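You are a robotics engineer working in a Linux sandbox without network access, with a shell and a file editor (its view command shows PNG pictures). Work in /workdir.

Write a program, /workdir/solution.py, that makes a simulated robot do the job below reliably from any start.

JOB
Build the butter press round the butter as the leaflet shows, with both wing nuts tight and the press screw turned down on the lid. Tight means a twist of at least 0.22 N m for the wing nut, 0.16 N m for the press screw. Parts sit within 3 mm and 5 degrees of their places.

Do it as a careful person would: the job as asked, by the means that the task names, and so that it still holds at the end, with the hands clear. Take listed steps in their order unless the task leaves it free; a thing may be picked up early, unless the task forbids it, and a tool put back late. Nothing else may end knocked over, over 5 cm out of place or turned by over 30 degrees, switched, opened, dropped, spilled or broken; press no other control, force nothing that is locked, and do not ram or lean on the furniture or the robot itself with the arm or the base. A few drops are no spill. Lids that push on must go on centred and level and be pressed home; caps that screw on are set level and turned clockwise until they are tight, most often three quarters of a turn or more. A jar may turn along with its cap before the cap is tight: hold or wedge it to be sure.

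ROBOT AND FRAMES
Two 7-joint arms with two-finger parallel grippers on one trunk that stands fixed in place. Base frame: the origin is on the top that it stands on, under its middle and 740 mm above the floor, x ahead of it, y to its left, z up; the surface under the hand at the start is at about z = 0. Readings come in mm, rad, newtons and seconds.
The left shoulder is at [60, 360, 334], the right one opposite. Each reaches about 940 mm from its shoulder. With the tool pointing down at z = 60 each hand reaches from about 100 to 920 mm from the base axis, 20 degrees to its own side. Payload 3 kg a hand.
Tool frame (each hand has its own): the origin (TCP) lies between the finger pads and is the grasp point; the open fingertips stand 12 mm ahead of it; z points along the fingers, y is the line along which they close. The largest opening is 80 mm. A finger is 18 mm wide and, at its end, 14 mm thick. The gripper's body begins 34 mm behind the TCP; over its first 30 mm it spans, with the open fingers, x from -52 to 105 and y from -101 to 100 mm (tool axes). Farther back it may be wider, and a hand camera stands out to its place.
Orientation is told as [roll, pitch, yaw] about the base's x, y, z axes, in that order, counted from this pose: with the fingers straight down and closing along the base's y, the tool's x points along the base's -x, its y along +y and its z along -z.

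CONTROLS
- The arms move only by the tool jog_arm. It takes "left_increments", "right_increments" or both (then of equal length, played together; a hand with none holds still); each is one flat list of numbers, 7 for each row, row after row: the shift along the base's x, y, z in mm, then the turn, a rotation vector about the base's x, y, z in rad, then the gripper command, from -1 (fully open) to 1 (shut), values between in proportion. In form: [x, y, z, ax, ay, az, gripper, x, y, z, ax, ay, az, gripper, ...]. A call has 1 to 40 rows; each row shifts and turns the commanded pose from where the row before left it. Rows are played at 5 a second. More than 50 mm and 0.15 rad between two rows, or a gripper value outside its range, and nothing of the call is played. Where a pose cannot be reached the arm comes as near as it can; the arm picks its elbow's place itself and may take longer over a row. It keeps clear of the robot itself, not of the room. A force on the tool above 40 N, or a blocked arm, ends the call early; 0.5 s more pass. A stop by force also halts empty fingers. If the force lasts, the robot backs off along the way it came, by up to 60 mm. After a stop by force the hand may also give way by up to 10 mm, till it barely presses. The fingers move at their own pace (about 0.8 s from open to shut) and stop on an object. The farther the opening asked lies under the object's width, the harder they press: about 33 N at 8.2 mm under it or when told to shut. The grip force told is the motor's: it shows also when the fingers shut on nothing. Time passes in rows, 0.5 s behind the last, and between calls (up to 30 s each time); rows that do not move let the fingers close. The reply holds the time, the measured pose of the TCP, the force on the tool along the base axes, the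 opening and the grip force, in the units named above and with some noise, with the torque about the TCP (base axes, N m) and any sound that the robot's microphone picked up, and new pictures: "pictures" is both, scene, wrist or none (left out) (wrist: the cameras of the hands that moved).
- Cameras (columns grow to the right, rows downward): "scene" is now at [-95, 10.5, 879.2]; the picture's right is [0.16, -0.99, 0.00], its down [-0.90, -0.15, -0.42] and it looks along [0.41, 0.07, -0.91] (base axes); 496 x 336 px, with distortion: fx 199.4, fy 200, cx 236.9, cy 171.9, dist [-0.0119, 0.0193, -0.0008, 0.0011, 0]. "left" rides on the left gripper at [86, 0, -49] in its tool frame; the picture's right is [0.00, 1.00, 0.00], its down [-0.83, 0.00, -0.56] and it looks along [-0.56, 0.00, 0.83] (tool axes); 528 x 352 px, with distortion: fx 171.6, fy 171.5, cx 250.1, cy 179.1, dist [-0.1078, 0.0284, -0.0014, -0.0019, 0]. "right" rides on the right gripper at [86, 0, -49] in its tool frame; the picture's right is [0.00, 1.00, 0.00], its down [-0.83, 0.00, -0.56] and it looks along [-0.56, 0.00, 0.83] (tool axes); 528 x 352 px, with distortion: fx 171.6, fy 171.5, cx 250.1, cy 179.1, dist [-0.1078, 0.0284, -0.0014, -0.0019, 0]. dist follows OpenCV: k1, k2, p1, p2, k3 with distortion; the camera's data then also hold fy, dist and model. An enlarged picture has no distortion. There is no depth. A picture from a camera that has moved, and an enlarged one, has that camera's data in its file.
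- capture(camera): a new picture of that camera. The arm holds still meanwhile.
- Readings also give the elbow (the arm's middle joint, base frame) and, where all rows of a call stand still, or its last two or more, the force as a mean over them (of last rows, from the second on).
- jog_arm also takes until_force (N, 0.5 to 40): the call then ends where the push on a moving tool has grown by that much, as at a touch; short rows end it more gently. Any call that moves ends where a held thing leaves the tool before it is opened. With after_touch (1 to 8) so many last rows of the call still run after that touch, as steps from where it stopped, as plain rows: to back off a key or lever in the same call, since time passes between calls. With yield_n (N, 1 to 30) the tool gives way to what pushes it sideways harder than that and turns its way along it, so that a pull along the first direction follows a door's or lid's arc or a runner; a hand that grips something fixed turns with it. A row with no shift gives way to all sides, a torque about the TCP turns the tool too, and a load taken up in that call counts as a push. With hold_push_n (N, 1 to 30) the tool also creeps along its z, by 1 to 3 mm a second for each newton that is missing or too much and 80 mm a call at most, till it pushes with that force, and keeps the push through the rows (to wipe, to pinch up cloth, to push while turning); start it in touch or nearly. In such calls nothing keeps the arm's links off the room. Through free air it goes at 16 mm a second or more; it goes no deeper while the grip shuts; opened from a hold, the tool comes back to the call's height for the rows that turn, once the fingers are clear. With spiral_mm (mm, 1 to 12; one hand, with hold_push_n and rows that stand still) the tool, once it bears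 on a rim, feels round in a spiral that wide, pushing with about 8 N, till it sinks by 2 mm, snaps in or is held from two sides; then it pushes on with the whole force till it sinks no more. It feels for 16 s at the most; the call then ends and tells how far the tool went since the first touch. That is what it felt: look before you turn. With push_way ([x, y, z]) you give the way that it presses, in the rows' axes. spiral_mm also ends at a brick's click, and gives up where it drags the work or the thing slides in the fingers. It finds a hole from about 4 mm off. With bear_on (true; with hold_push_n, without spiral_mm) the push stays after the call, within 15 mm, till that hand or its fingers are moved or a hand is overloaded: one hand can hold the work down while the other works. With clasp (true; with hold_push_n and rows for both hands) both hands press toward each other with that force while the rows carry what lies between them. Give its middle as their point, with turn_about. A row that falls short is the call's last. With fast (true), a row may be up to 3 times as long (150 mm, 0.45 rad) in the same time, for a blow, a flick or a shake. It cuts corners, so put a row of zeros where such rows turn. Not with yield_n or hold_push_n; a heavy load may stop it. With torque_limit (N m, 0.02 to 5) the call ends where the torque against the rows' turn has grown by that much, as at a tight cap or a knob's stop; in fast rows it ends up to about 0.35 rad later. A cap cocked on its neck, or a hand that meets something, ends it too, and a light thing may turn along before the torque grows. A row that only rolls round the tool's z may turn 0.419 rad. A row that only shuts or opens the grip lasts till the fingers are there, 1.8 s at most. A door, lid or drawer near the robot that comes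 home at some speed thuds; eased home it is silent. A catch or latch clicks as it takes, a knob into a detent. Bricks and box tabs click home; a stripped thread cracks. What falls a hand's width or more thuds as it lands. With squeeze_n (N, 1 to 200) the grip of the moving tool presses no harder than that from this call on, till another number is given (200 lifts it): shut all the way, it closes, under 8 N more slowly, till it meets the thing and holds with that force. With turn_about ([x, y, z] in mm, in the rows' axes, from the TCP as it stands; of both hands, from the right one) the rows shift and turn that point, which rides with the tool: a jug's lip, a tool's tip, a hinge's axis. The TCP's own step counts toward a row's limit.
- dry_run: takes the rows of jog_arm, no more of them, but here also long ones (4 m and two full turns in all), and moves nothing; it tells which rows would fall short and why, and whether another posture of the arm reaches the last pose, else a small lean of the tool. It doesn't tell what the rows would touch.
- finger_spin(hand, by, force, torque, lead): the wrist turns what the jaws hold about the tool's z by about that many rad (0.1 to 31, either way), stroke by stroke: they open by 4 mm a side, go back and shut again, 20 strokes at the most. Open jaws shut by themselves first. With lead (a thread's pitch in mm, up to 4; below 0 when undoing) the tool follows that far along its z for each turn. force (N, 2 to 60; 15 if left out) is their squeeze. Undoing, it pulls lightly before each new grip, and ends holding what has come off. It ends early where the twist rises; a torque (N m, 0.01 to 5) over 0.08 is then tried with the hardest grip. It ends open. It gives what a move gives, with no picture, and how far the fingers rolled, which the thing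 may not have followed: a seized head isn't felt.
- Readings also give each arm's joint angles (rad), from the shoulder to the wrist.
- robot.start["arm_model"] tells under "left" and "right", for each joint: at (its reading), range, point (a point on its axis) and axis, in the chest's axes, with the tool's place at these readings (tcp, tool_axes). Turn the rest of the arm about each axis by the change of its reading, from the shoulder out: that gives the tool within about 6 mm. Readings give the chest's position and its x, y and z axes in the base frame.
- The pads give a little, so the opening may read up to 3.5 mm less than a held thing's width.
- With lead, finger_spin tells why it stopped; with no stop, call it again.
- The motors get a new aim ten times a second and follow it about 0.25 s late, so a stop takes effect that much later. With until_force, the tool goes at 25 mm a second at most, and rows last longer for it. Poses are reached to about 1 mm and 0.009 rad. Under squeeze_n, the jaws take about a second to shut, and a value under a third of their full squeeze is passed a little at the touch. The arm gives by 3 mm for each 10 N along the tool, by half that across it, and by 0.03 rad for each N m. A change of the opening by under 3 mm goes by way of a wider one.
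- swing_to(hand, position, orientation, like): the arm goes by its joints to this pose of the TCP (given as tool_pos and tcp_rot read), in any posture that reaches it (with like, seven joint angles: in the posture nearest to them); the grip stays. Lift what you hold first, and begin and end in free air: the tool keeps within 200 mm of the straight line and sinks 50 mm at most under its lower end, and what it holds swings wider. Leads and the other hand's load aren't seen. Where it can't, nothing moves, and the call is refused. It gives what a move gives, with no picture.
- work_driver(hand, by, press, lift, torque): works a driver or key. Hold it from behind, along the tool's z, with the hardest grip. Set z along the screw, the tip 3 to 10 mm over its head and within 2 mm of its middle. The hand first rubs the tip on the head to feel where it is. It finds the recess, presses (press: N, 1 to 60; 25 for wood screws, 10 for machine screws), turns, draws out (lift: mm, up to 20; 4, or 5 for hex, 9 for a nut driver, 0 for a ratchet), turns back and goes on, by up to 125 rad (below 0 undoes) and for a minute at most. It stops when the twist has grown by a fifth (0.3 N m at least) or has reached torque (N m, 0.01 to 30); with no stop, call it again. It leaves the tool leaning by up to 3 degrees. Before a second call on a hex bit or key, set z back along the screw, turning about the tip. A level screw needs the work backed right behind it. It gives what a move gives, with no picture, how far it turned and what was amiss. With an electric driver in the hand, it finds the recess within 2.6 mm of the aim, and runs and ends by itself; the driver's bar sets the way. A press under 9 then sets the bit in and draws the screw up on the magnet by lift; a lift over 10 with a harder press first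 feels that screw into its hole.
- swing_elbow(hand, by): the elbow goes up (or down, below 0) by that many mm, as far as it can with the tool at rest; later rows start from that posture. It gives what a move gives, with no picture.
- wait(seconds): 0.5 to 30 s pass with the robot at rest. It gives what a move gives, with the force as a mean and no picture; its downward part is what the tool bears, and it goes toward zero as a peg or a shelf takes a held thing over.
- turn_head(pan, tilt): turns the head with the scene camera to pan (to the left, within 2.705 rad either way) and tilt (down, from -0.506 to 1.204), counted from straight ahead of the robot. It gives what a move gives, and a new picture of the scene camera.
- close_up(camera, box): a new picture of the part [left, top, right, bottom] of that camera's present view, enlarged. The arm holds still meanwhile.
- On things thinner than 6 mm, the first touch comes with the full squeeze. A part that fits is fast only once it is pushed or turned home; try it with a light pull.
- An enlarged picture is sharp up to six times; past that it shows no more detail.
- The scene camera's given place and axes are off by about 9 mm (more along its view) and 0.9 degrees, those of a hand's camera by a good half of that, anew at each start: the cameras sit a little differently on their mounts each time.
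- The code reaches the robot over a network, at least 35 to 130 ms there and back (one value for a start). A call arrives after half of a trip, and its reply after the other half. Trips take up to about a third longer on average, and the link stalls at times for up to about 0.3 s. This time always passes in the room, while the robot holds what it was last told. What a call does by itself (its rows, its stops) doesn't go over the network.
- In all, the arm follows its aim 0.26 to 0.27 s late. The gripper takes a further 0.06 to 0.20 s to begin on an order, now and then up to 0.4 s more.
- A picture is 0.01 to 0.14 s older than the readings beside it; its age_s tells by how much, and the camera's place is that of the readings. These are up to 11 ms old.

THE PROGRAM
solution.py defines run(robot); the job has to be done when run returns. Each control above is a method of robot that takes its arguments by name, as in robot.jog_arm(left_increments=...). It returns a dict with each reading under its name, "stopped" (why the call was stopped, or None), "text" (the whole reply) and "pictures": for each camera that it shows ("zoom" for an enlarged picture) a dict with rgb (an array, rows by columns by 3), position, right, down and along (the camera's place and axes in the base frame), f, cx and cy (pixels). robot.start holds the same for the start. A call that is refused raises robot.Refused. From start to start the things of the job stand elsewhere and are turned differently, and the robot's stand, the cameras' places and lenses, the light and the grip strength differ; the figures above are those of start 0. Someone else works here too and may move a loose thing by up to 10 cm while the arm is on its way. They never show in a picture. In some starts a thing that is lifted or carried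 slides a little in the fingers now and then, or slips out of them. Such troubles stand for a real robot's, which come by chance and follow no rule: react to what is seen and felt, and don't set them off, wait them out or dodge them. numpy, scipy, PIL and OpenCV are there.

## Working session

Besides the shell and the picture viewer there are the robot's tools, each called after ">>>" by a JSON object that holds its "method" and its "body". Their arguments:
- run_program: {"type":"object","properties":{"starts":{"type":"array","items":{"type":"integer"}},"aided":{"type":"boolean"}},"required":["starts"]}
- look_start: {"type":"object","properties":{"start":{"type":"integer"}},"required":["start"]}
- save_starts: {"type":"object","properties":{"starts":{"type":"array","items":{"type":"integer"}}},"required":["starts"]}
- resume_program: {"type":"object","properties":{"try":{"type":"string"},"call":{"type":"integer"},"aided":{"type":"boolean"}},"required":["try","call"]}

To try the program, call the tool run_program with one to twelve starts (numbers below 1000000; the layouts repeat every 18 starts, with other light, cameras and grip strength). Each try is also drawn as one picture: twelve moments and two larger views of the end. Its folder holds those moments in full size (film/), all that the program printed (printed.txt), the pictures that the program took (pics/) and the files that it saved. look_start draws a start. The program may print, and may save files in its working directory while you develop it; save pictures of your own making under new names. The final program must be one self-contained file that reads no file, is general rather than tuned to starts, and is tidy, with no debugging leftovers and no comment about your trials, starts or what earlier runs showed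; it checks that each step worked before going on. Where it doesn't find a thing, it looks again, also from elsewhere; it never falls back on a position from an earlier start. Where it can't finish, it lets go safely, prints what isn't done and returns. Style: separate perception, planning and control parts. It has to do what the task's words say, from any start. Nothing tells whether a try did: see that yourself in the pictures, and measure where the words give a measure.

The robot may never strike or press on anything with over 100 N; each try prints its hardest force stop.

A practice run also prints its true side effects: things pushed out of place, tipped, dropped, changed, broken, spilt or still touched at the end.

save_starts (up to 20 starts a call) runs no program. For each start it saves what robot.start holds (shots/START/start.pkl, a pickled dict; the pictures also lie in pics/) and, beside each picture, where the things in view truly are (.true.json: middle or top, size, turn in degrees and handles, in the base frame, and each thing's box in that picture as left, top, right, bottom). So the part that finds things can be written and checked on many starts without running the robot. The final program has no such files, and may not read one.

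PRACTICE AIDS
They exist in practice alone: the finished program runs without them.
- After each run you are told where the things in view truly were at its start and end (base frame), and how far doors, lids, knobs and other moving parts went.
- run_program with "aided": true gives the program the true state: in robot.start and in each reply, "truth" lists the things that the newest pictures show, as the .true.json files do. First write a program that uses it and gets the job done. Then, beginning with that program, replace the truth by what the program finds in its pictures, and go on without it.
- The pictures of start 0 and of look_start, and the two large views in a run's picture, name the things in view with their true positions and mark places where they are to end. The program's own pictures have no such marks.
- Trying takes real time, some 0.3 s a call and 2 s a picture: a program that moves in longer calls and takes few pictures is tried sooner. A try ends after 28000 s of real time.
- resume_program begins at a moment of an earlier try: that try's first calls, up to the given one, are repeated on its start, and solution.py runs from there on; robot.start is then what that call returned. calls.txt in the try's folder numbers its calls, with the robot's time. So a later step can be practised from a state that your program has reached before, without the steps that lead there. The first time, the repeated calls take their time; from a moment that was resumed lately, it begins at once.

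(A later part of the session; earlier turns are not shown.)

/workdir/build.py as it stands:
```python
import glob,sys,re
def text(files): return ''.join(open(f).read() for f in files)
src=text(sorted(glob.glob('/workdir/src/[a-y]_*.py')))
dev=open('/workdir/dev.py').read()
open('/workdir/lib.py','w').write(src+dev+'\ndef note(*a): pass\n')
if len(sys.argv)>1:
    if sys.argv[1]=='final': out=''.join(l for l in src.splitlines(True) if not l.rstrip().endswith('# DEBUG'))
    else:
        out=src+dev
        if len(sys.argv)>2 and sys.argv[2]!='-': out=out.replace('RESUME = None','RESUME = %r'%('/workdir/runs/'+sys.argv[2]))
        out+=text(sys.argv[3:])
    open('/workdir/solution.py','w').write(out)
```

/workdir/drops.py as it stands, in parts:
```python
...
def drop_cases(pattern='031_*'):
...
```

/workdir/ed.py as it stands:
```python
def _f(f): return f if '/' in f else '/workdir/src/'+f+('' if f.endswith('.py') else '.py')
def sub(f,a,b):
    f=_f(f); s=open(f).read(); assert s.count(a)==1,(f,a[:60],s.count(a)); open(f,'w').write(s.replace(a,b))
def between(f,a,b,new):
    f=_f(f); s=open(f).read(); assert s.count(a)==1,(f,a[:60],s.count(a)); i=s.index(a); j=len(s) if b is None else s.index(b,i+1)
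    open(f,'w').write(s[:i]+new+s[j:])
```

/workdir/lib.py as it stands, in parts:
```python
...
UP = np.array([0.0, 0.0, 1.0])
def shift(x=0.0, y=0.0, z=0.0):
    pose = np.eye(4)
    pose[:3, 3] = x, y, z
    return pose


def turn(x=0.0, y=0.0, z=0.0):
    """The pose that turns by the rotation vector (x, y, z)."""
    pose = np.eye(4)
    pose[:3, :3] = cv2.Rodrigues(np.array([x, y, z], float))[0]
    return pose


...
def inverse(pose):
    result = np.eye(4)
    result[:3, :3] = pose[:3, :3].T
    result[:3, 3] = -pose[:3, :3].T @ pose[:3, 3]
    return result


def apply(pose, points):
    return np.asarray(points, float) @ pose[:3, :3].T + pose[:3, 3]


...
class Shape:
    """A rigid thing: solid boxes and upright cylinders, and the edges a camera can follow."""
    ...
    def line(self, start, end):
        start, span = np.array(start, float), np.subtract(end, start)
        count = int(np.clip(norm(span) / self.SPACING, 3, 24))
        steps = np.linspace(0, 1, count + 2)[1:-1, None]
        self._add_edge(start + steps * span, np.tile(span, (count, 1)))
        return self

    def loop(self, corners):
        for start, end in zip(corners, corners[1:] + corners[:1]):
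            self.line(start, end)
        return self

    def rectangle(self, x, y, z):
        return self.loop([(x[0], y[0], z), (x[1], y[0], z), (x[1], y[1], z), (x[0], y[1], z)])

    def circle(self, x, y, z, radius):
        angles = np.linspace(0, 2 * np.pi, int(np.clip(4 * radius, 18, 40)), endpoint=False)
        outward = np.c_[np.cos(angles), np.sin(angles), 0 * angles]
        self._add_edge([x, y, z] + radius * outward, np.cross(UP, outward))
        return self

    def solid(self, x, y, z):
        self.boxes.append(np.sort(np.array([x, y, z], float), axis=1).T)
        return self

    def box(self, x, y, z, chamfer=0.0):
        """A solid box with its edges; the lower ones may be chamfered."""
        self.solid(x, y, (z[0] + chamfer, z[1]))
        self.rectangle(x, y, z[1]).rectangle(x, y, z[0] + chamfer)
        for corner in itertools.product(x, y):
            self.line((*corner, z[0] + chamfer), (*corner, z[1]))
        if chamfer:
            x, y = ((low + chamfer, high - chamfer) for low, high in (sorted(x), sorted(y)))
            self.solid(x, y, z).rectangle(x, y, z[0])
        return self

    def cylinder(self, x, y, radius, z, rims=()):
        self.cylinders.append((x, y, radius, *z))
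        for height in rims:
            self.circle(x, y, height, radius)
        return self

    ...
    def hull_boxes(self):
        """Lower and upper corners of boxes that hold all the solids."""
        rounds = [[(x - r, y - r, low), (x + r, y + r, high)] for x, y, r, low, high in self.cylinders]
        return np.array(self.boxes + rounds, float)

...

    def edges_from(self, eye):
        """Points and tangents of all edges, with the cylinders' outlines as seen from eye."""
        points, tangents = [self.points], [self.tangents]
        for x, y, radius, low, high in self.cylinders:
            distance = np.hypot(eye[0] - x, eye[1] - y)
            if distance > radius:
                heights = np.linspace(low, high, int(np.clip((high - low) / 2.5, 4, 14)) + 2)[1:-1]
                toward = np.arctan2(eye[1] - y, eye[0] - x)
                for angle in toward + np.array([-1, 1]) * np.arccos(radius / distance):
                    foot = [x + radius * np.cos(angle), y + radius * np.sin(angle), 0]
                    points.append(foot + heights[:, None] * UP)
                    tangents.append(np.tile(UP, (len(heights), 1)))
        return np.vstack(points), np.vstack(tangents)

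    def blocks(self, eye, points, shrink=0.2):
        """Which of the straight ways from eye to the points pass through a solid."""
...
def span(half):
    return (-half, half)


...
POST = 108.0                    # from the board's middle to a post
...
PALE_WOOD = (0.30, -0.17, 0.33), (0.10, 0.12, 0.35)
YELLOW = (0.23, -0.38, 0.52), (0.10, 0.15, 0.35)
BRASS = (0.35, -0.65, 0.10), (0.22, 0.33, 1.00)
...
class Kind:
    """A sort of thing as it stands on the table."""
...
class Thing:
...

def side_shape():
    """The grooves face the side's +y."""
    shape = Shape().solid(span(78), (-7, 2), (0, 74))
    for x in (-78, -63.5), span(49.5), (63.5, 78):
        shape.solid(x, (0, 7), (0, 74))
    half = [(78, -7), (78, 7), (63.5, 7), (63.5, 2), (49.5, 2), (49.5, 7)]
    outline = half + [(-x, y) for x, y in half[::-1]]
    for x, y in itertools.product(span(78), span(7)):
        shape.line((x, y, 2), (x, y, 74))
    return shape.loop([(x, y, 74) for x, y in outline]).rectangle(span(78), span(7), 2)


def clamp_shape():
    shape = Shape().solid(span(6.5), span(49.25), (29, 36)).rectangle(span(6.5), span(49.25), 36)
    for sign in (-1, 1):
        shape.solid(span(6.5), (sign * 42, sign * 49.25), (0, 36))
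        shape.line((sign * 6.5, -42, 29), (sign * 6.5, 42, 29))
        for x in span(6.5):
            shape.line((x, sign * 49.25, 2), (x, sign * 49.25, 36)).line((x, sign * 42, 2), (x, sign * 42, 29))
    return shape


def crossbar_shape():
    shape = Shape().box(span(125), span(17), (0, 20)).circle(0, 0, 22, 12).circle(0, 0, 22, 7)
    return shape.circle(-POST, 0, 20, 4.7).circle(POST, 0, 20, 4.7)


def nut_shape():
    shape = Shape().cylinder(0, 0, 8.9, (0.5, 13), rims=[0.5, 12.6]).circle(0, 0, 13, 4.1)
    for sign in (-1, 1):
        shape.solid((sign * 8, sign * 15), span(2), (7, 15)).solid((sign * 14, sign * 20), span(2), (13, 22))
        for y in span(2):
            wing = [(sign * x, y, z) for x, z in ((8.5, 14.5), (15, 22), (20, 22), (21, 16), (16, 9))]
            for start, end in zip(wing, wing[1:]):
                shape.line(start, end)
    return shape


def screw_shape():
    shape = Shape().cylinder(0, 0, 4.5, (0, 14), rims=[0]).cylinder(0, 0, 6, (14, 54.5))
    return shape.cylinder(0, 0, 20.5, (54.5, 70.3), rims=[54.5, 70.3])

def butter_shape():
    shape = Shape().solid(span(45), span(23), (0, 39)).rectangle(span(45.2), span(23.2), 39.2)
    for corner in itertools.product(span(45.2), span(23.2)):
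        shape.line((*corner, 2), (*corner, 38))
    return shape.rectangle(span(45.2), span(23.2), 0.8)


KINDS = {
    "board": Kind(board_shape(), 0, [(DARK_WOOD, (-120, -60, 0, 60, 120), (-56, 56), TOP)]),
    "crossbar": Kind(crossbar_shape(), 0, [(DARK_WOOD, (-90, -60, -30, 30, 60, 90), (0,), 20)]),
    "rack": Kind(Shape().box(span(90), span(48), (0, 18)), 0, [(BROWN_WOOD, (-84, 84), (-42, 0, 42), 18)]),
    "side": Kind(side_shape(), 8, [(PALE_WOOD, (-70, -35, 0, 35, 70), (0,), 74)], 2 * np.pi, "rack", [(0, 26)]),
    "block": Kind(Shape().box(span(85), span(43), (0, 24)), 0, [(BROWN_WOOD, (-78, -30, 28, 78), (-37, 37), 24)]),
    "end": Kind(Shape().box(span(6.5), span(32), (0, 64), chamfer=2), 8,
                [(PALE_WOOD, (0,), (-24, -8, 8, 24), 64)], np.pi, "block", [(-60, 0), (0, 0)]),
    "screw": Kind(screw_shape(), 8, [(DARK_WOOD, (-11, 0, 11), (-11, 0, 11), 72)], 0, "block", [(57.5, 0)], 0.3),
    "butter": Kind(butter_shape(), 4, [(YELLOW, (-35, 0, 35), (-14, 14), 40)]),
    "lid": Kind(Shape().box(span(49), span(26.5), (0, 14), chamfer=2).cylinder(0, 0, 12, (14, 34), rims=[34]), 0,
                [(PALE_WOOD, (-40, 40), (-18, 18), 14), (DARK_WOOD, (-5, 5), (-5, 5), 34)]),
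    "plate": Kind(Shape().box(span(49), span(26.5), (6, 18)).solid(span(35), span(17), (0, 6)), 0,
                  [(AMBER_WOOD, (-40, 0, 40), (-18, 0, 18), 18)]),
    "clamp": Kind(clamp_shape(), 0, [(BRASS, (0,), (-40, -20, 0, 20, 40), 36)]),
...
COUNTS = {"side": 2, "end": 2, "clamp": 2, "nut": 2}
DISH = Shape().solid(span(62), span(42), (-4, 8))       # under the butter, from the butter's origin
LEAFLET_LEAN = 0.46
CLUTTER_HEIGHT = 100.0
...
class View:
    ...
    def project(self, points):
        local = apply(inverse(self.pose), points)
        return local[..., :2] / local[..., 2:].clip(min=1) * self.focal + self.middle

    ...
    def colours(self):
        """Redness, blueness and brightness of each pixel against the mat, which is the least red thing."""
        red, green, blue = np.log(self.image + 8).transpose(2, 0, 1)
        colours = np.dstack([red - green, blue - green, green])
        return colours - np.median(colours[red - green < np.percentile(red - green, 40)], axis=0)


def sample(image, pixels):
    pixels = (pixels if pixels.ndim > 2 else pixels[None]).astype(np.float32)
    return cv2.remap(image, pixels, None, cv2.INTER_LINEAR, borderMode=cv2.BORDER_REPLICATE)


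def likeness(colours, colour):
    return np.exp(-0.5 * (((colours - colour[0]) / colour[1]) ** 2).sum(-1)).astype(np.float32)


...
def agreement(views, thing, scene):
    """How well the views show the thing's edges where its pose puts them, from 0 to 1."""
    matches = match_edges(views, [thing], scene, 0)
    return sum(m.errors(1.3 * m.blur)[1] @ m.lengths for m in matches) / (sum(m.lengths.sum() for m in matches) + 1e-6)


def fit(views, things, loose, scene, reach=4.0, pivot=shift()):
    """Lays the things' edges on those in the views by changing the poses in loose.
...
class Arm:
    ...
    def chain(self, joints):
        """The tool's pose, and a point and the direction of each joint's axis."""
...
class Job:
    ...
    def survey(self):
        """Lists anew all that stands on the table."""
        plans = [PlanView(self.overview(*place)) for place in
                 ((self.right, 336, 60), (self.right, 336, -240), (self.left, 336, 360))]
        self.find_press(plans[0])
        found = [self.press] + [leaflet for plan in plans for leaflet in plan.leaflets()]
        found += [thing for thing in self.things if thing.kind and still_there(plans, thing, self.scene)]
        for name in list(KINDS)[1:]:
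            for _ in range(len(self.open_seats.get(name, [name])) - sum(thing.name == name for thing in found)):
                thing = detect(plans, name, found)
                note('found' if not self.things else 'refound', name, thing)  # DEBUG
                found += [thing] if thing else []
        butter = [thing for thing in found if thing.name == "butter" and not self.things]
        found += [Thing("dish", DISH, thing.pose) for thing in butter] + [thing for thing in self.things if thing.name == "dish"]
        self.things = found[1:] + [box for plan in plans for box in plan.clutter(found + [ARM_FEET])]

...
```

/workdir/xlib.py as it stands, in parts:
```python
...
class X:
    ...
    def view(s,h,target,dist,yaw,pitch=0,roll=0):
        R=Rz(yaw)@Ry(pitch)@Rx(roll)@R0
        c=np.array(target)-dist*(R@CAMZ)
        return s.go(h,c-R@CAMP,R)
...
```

View /workdir/tmp/a.png

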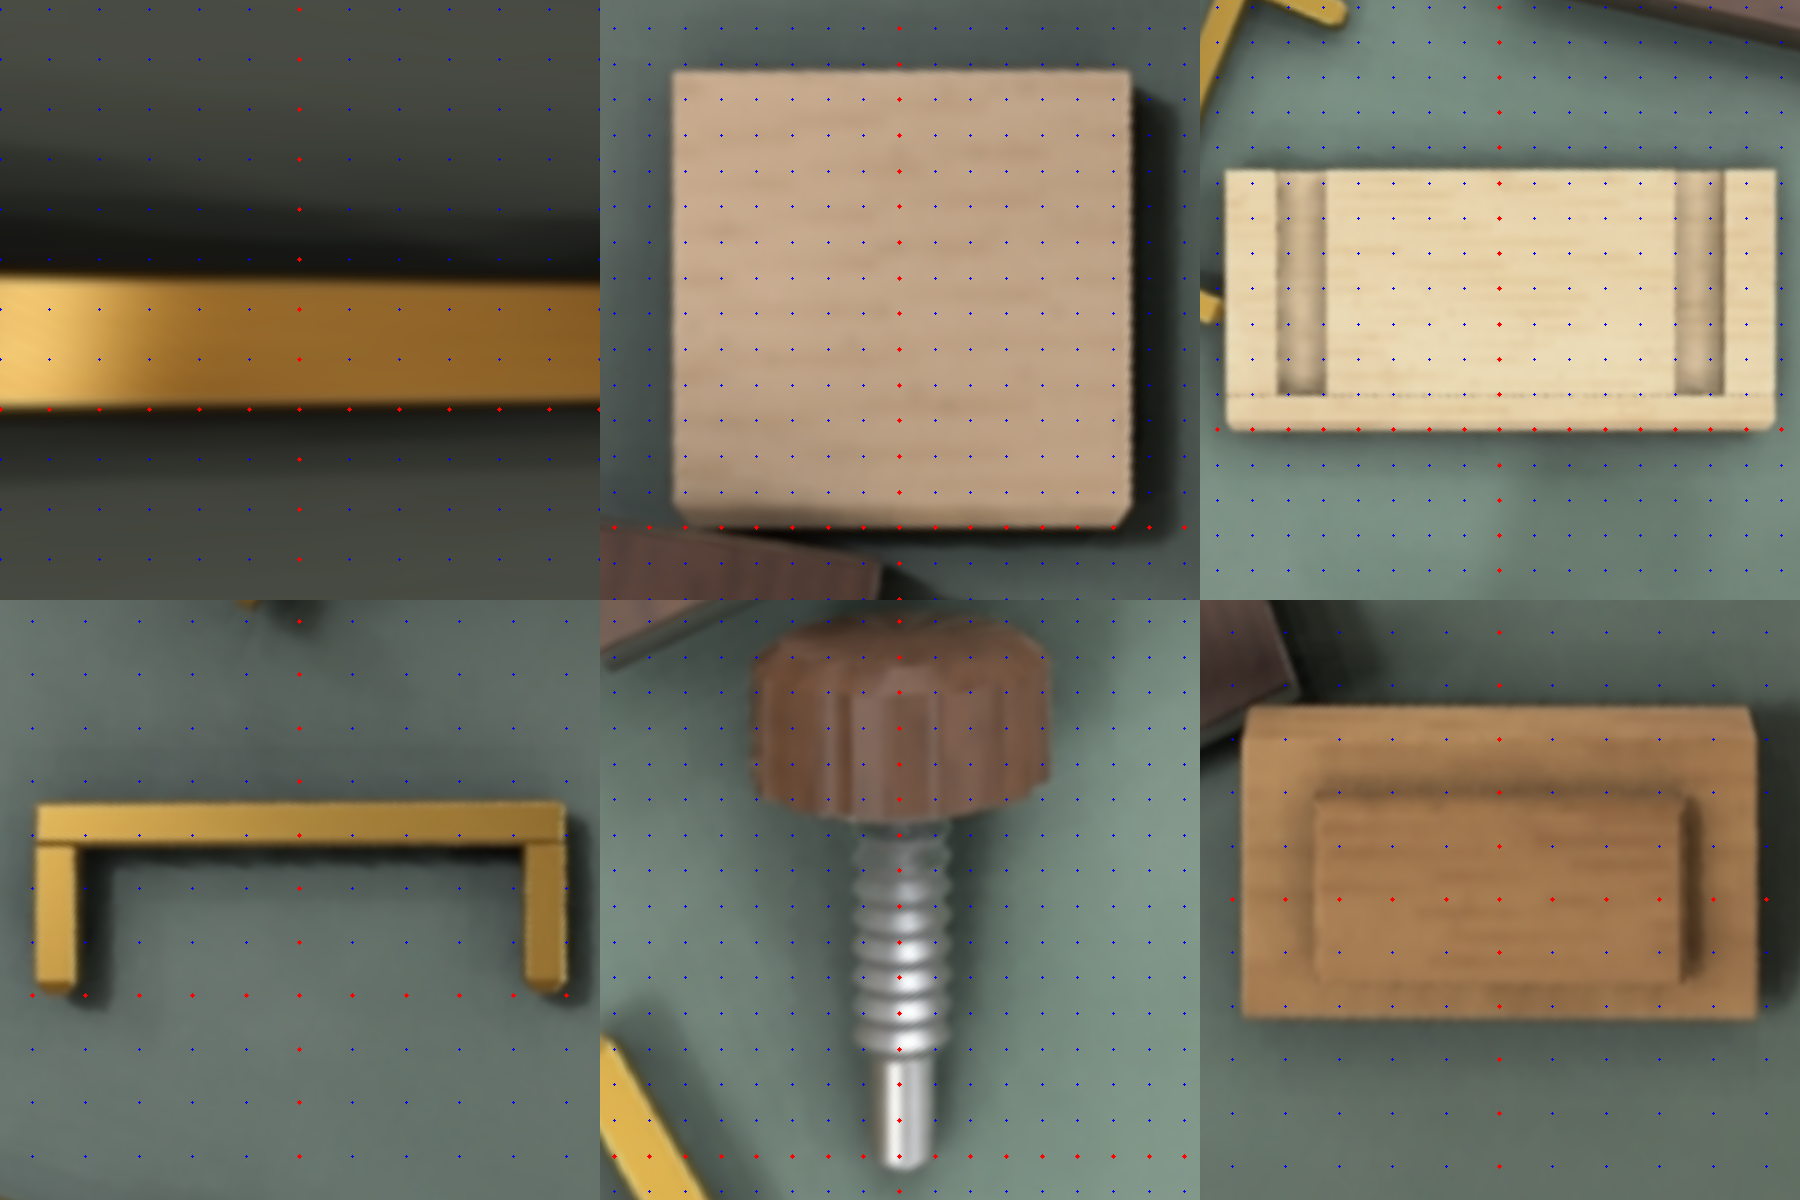

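```bash
cd /workdir && cat > tmp/p1.py <<'E'
from drops import *
A={c['id']+c['name']:c for c in drop_cases()}
ims=[]
for key,r,zc,R,h in (('9:290nut',26,11,turn(x=np.pi/2),11.2),('3:277screw',42,36,turn(y=np.radians(72)),36),('1:328screw',42,36,turn(y=np.radians(72)),36)):
  c=A[key]; k=KINDS[c['name']]; best=None
  for yaw in (np.radians(c['yaw'])+np.arange(4)*np.pi/2 if c['name']=='nut' else np.arange(0,6.28,.1)):
    t=Thing(c['name'],k.shape,shift(*c['centre'])@turn(z=yaw)@R@shift(0,0,-h),k)
    fit(c['views'][1:],[t],{t:np.array([2,2,0,0,0,.05])},[],pivot=shift(0,0,h)@inverse(R)); s=agreement(c['views'][1:],t,[])
    if best is None or s>best[0]: best=s,t
  s,t=best; print(key,round(s,2),(apply(t.pose,[0,0,h])-c['centre']).round(1))
  for v in c['views'][1:4 if c['name']=='nut' else 2]:
    g=np.linspace(-r,r,520); U,W=np.meshgrid(g,zc-g)
    P=np.dstack([U,2+0*U,W] if c['name']=='nut' else [0*U,U,W])
    im=((sample(v.image,v.project(apply(t.pose,P)))[...,::-1]/255).clip(0,1)**.8*255).astype(np.uint8).copy()
    for a in np.arange(-100,101,5):
        for b in np.arange(-100,131,5):
            cv2.circle(im,(int((a+r)/2/r*519),int((zc-b+r)/2/r*519)),2 if a==0 or b==0 else 1,(0,0,255) if a==0 or b==0 else (255,0,0),-1)
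    ims.append(im)
ims.append(0*im)
cv2.imwrite('tmp/a.png',np.vstack([np.hstack(ims[:3]),np.hstack(ims[3:])]))
E
./py tmp/p1.py
```

```text
9:290nut 0.5 [ 0.6  0.  -0. ]
3:277screw 0.61 [ 0.4 -0.1  0. ]
1:328screw 0.58 [-0.3 -0.8 -0. ]
```

View /workdir/tmp/a.png

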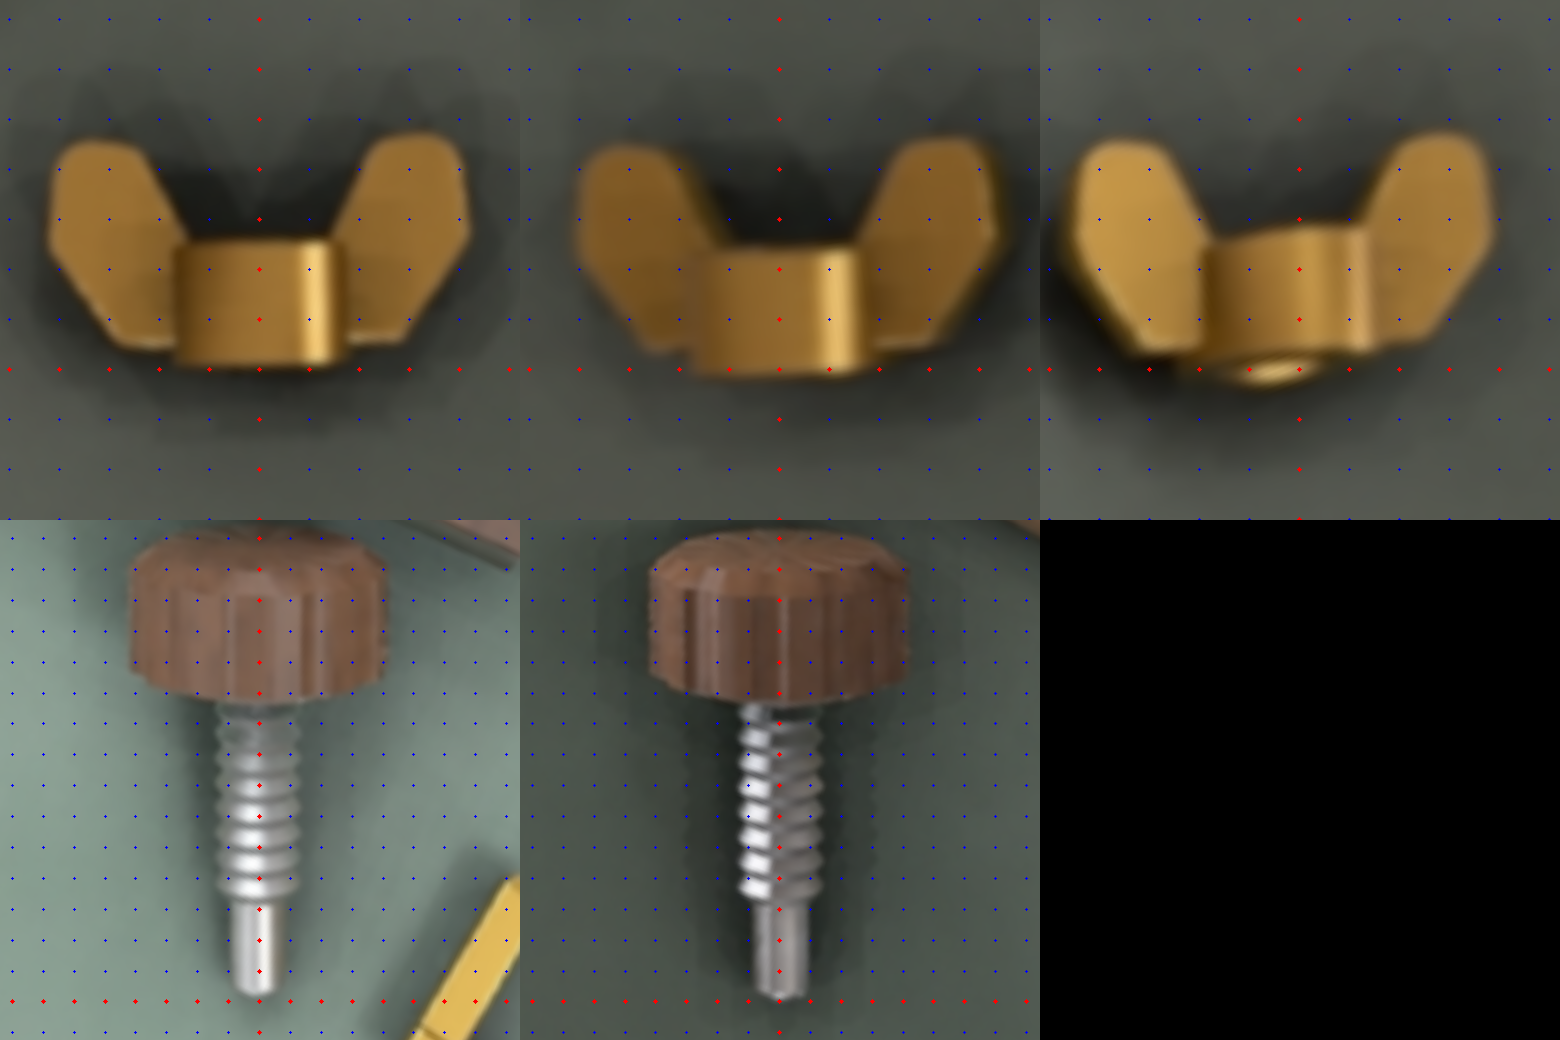

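```bash
cd /workdir && cp -r src tmp/src_030 && cat > tmp/e.py <<'E'
from ed import *
between('a_geometry','    def box(self','    def cylinder(self','''    def box(self, x, y, z, chamfer=0.0):
        """A solid box with its edges; the lower ones may be chamfered."""
        waist = z[0] + 1.5 * chamfer
        self.solid(x, y, (waist, z[1])).rectangle(x, y, z[1]).rectangle(x, y, waist)
        for corner in itertools.product(x, y):
            self.line((*corner, waist), (*corner, z[1]))
        if chamfer:
            foot = [(low + chamfer, high - chamfer) for low, high in (x, y)]
            self.solid(*foot, z).rectangle(*foot, z[0])
            for outer, inner in zip(itertools.product(x, y), itertools.product(*foot)):
                self.line((*outer, waist), (*inner, z[0]))
        return self

''')
sub('a_geometry','''    def edges_from(self, eye):''','''    def inner_points(self, count):
        """Points spread evenly through the solids."""
        corners = self.corners()
        points = np.random.default_rng(0).uniform(corners[0], corners[-1], (20 * count, 3))
        inside = self.blocks(points[0] + 1e4 * UP, points, 1) & self.blocks(points[0] - 1e4 * UP, points, 1)
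        return points[inside][:count]

    def edges_from(self, eye):''')
between('b_kit','def side_shape','def butter_shape','''def side_shape():
    """The grooves face the side's +y."""
    shape = Shape().solid(span(78), (-7, 2), (0, 74)).solid(span(78), span(7), (0, 10))
    for x in (-78, -63.5), span(49.5), (63.5, 78):
        shape.solid(x, (0, 7), (0, 74))
    half = [(78, -7), (78, 7), (63.5, 7), (63.5, 2), (49.5, 2), (49.5, 7)]
    outline = half + [(-x, y) for x, y in half[::-1]]
    for x, y in itertools.product(span(78), span(7)):
        shape.line((x, y, 2), (x, y, 74))
    for sign in (-1, 1):
        shape.chain([(sign * x, 7, z) for x, z in ((49.5, 74), (49.5, 10), (63.5, 10), (63.5, 74))])
    return shape.loop([(x, y, 74) for x, y in outline]).rectangle(span(78), span(6.5), 0.7)


def clamp_shape():
    shape = Shape().solid(span(6.5), span(49.25), (28.5, 36)).rectangle(span(6.5), span(49.25), 36)
    for y in (-49.25, -42), (42, 49.25):
        shape.solid(span(6.5), y, (0, 36)).rectangle(span(5.5), y, 1)
    for x in span(6.5):
        shape.chain([(x, -42, 2), (x, -42, 28.5), (x, 42, 28.5), (x, 42, 2)])
        for y in span(49.25):
            shape.line((x, y, 2), (x, y, 36))
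    return shape


def crossbar_shape():
    shape = Shape().box(span(125), span(17), (0, 20)).circle(0, 0, 22, 12).circle(0, 0, 22, 7)
    return shape.circle(-POST, 0, 20, 4.7).circle(POST, 0, 20, 4.7)


def nut_shape():
    shape = Shape().cylinder(0, 0, 8.7, (0, 12.8), rims=[0.3, 12.5]).circle(0, 0, 12.8, 4.1)
    wing = (8, 13.5), (12, 21.8), (16.5, 22.6), (20, 20.5), (21, 13), (14, 2.2), (9, 2.2)
    for sign in (-1, 1):
        shape.solid((sign * 8, sign * 15), span(2), (3, 14)).solid((sign * 12, sign * 20), span(2), (12, 22))
        for y in span(2):
            shape.chain([(sign * x, y, z) for x, z in wing])
    return shape


def screw_shape():
    shape = Shape().cylinder(0, 0, 3.8, (0, 16), rims=[0.5]).cylinder(0, 0, 6.2, (16, 52.5))
    return shape.cylinder(0, 0, 20.5, (52.5, 69.5), rims=[52.5, 69.5])


''')
between('a_geometry','    def loop(self','    def rectangle','''    def chain(self, corners):
        for start, end in zip(corners, corners[1:]):
            self.line(start, end)
        return self

    def loop(self, corners):
        return self.chain(corners + corners[:1])

''')
between('b_kit','def butter_shape','KINDS = {','''def butter_shape():
    shape = Shape().solid(span(45), span(23), (0, 39)).rectangle(span(45.2), span(23.2), 39.2)
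    for corner in itertools.product(span(45.2), span(23.2)):
        shape.line((*corner, 2), (*corner, 38))
    return shape.rectangle(span(45.2), span(23.2), 0.8)


def dish_shape():
    shape = Shape().solid(span(62), span(42), (0, 3.5))
    for sign in (-1, 1):
        shape.solid(span(62), (sign * 39, sign * 43), (0, 9)).line((-52, sign * 44.5, 9), (52, sign * 44.5, 9))
        shape.solid((sign * 59, sign * 63), span(42), (0, 9)).line((sign * 64.5, -32, 9), (sign * 64.5, 32, 9))
    return shape


''')
sub('b_kit','''    "butter": Kind(butter_shape(), 4, [(YELLOW, (-35, 0, 35), (-14, 14), 40)]),''',
'''    "dish": Kind(dish_shape(), 0, [(CHINA, (-58, 58), (-38, 0, 38), 7)]),
    "butter": Kind(butter_shape(), 4, [(YELLOW, (-38, 0, 38), (-17, 17), 40)], np.pi, "dish", [(0, 0)]),''')
sub('b_kit','''YELLOW = (0.23, -0.38, 0.52), (0.10, 0.15, 0.35)''','''YELLOW = (0.20, -0.38, 0.52), (0.12, 0.15, 0.35)
CHINA = (0.18, 0.0, 0.35), (0.09, 0.12, 0.40)''')
sub('b_kit','''DISH = Shape().solid(span(62), span(42), (-4, 8))       # under the butter, from the butter's origin
''','')
sub('b_kit','''.cylinder(0, 0, 12, (14, 34), rims=[34]), 0,''','''.cylinder(0, 0, 12, (14, 34), rims=[34]), 0,''')
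sub('b_kit','''Shape().box(span(49), span(26.5), (6, 18)).solid(span(35), span(17), (0, 6)), 0,''','''Shape().box(span(49), span(26.5), (6, 18)).solid(span(35), span(17), (0, 6))
                  .rectangle(span(34.5), span(16.5), 0.5), 0,''')
between('f_job','        butter = [thing for thing in found','        self.things = found[1:]','')
E
./py tmp/e.py; python build.py; cat > tmp/loc.py <<'E'
from drops import *
import sys
def cover(view, things, margin):
    mask=np.zeros(view.image.shape[:2],np.float32)
    for thing in things:
        for low, high in thing.shape.hull_boxes():
            corners = apply(thing.pose, list(itertools.product(*zip(low - margin, high + margin))))
            cv2.fillConvexPoly(mask, cv2.convexHull(view.project(corners).clip(-1e4,1e4).round().astype(np.int32)), 1)
    return mask
def palette(kind,colours): return np.max([likeness(colours,c) for c,*_ in kind.patches],axis=0)
ims=[]
for c in drop_cases():
    if c['id'] in sys.argv[1:]:
        k=KINDS[c['name']]; v=c['views'][2]; col=v.colours(); own=palette(k,col); other=np.full(own.shape,0.08,np.float32)
        for t in c['scene']:
            kk=KINDS.get(t.name.rstrip('!'))
            if kk: other=np.maximum(other,cover(v,[t],0)*palette(kk,col))
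        p=own/(own+other)
        ims.append(np.vstack([v.image[...,::-1].astype(np.uint8),cv2.cvtColor((p*255).astype(np.uint8),cv2.COLOR_GRAY2BGR)]))
        ims[-1]=cv2.resize(ims[-1],(360,480),interpolation=cv2.INTER_AREA)
cv2.imwrite('tmp/a.png',np.vstack([np.hstack(ims[i:i+5]) for i in range(0,len(ims),5)]))
E
./py tmp/loc.py 1:57 13:104 5:54 5:128 8:133 9:83 8:283 13:232 1:220 3:304 8:313 9:290 9:316 5:176 9:54
```

```text
(no output)
```

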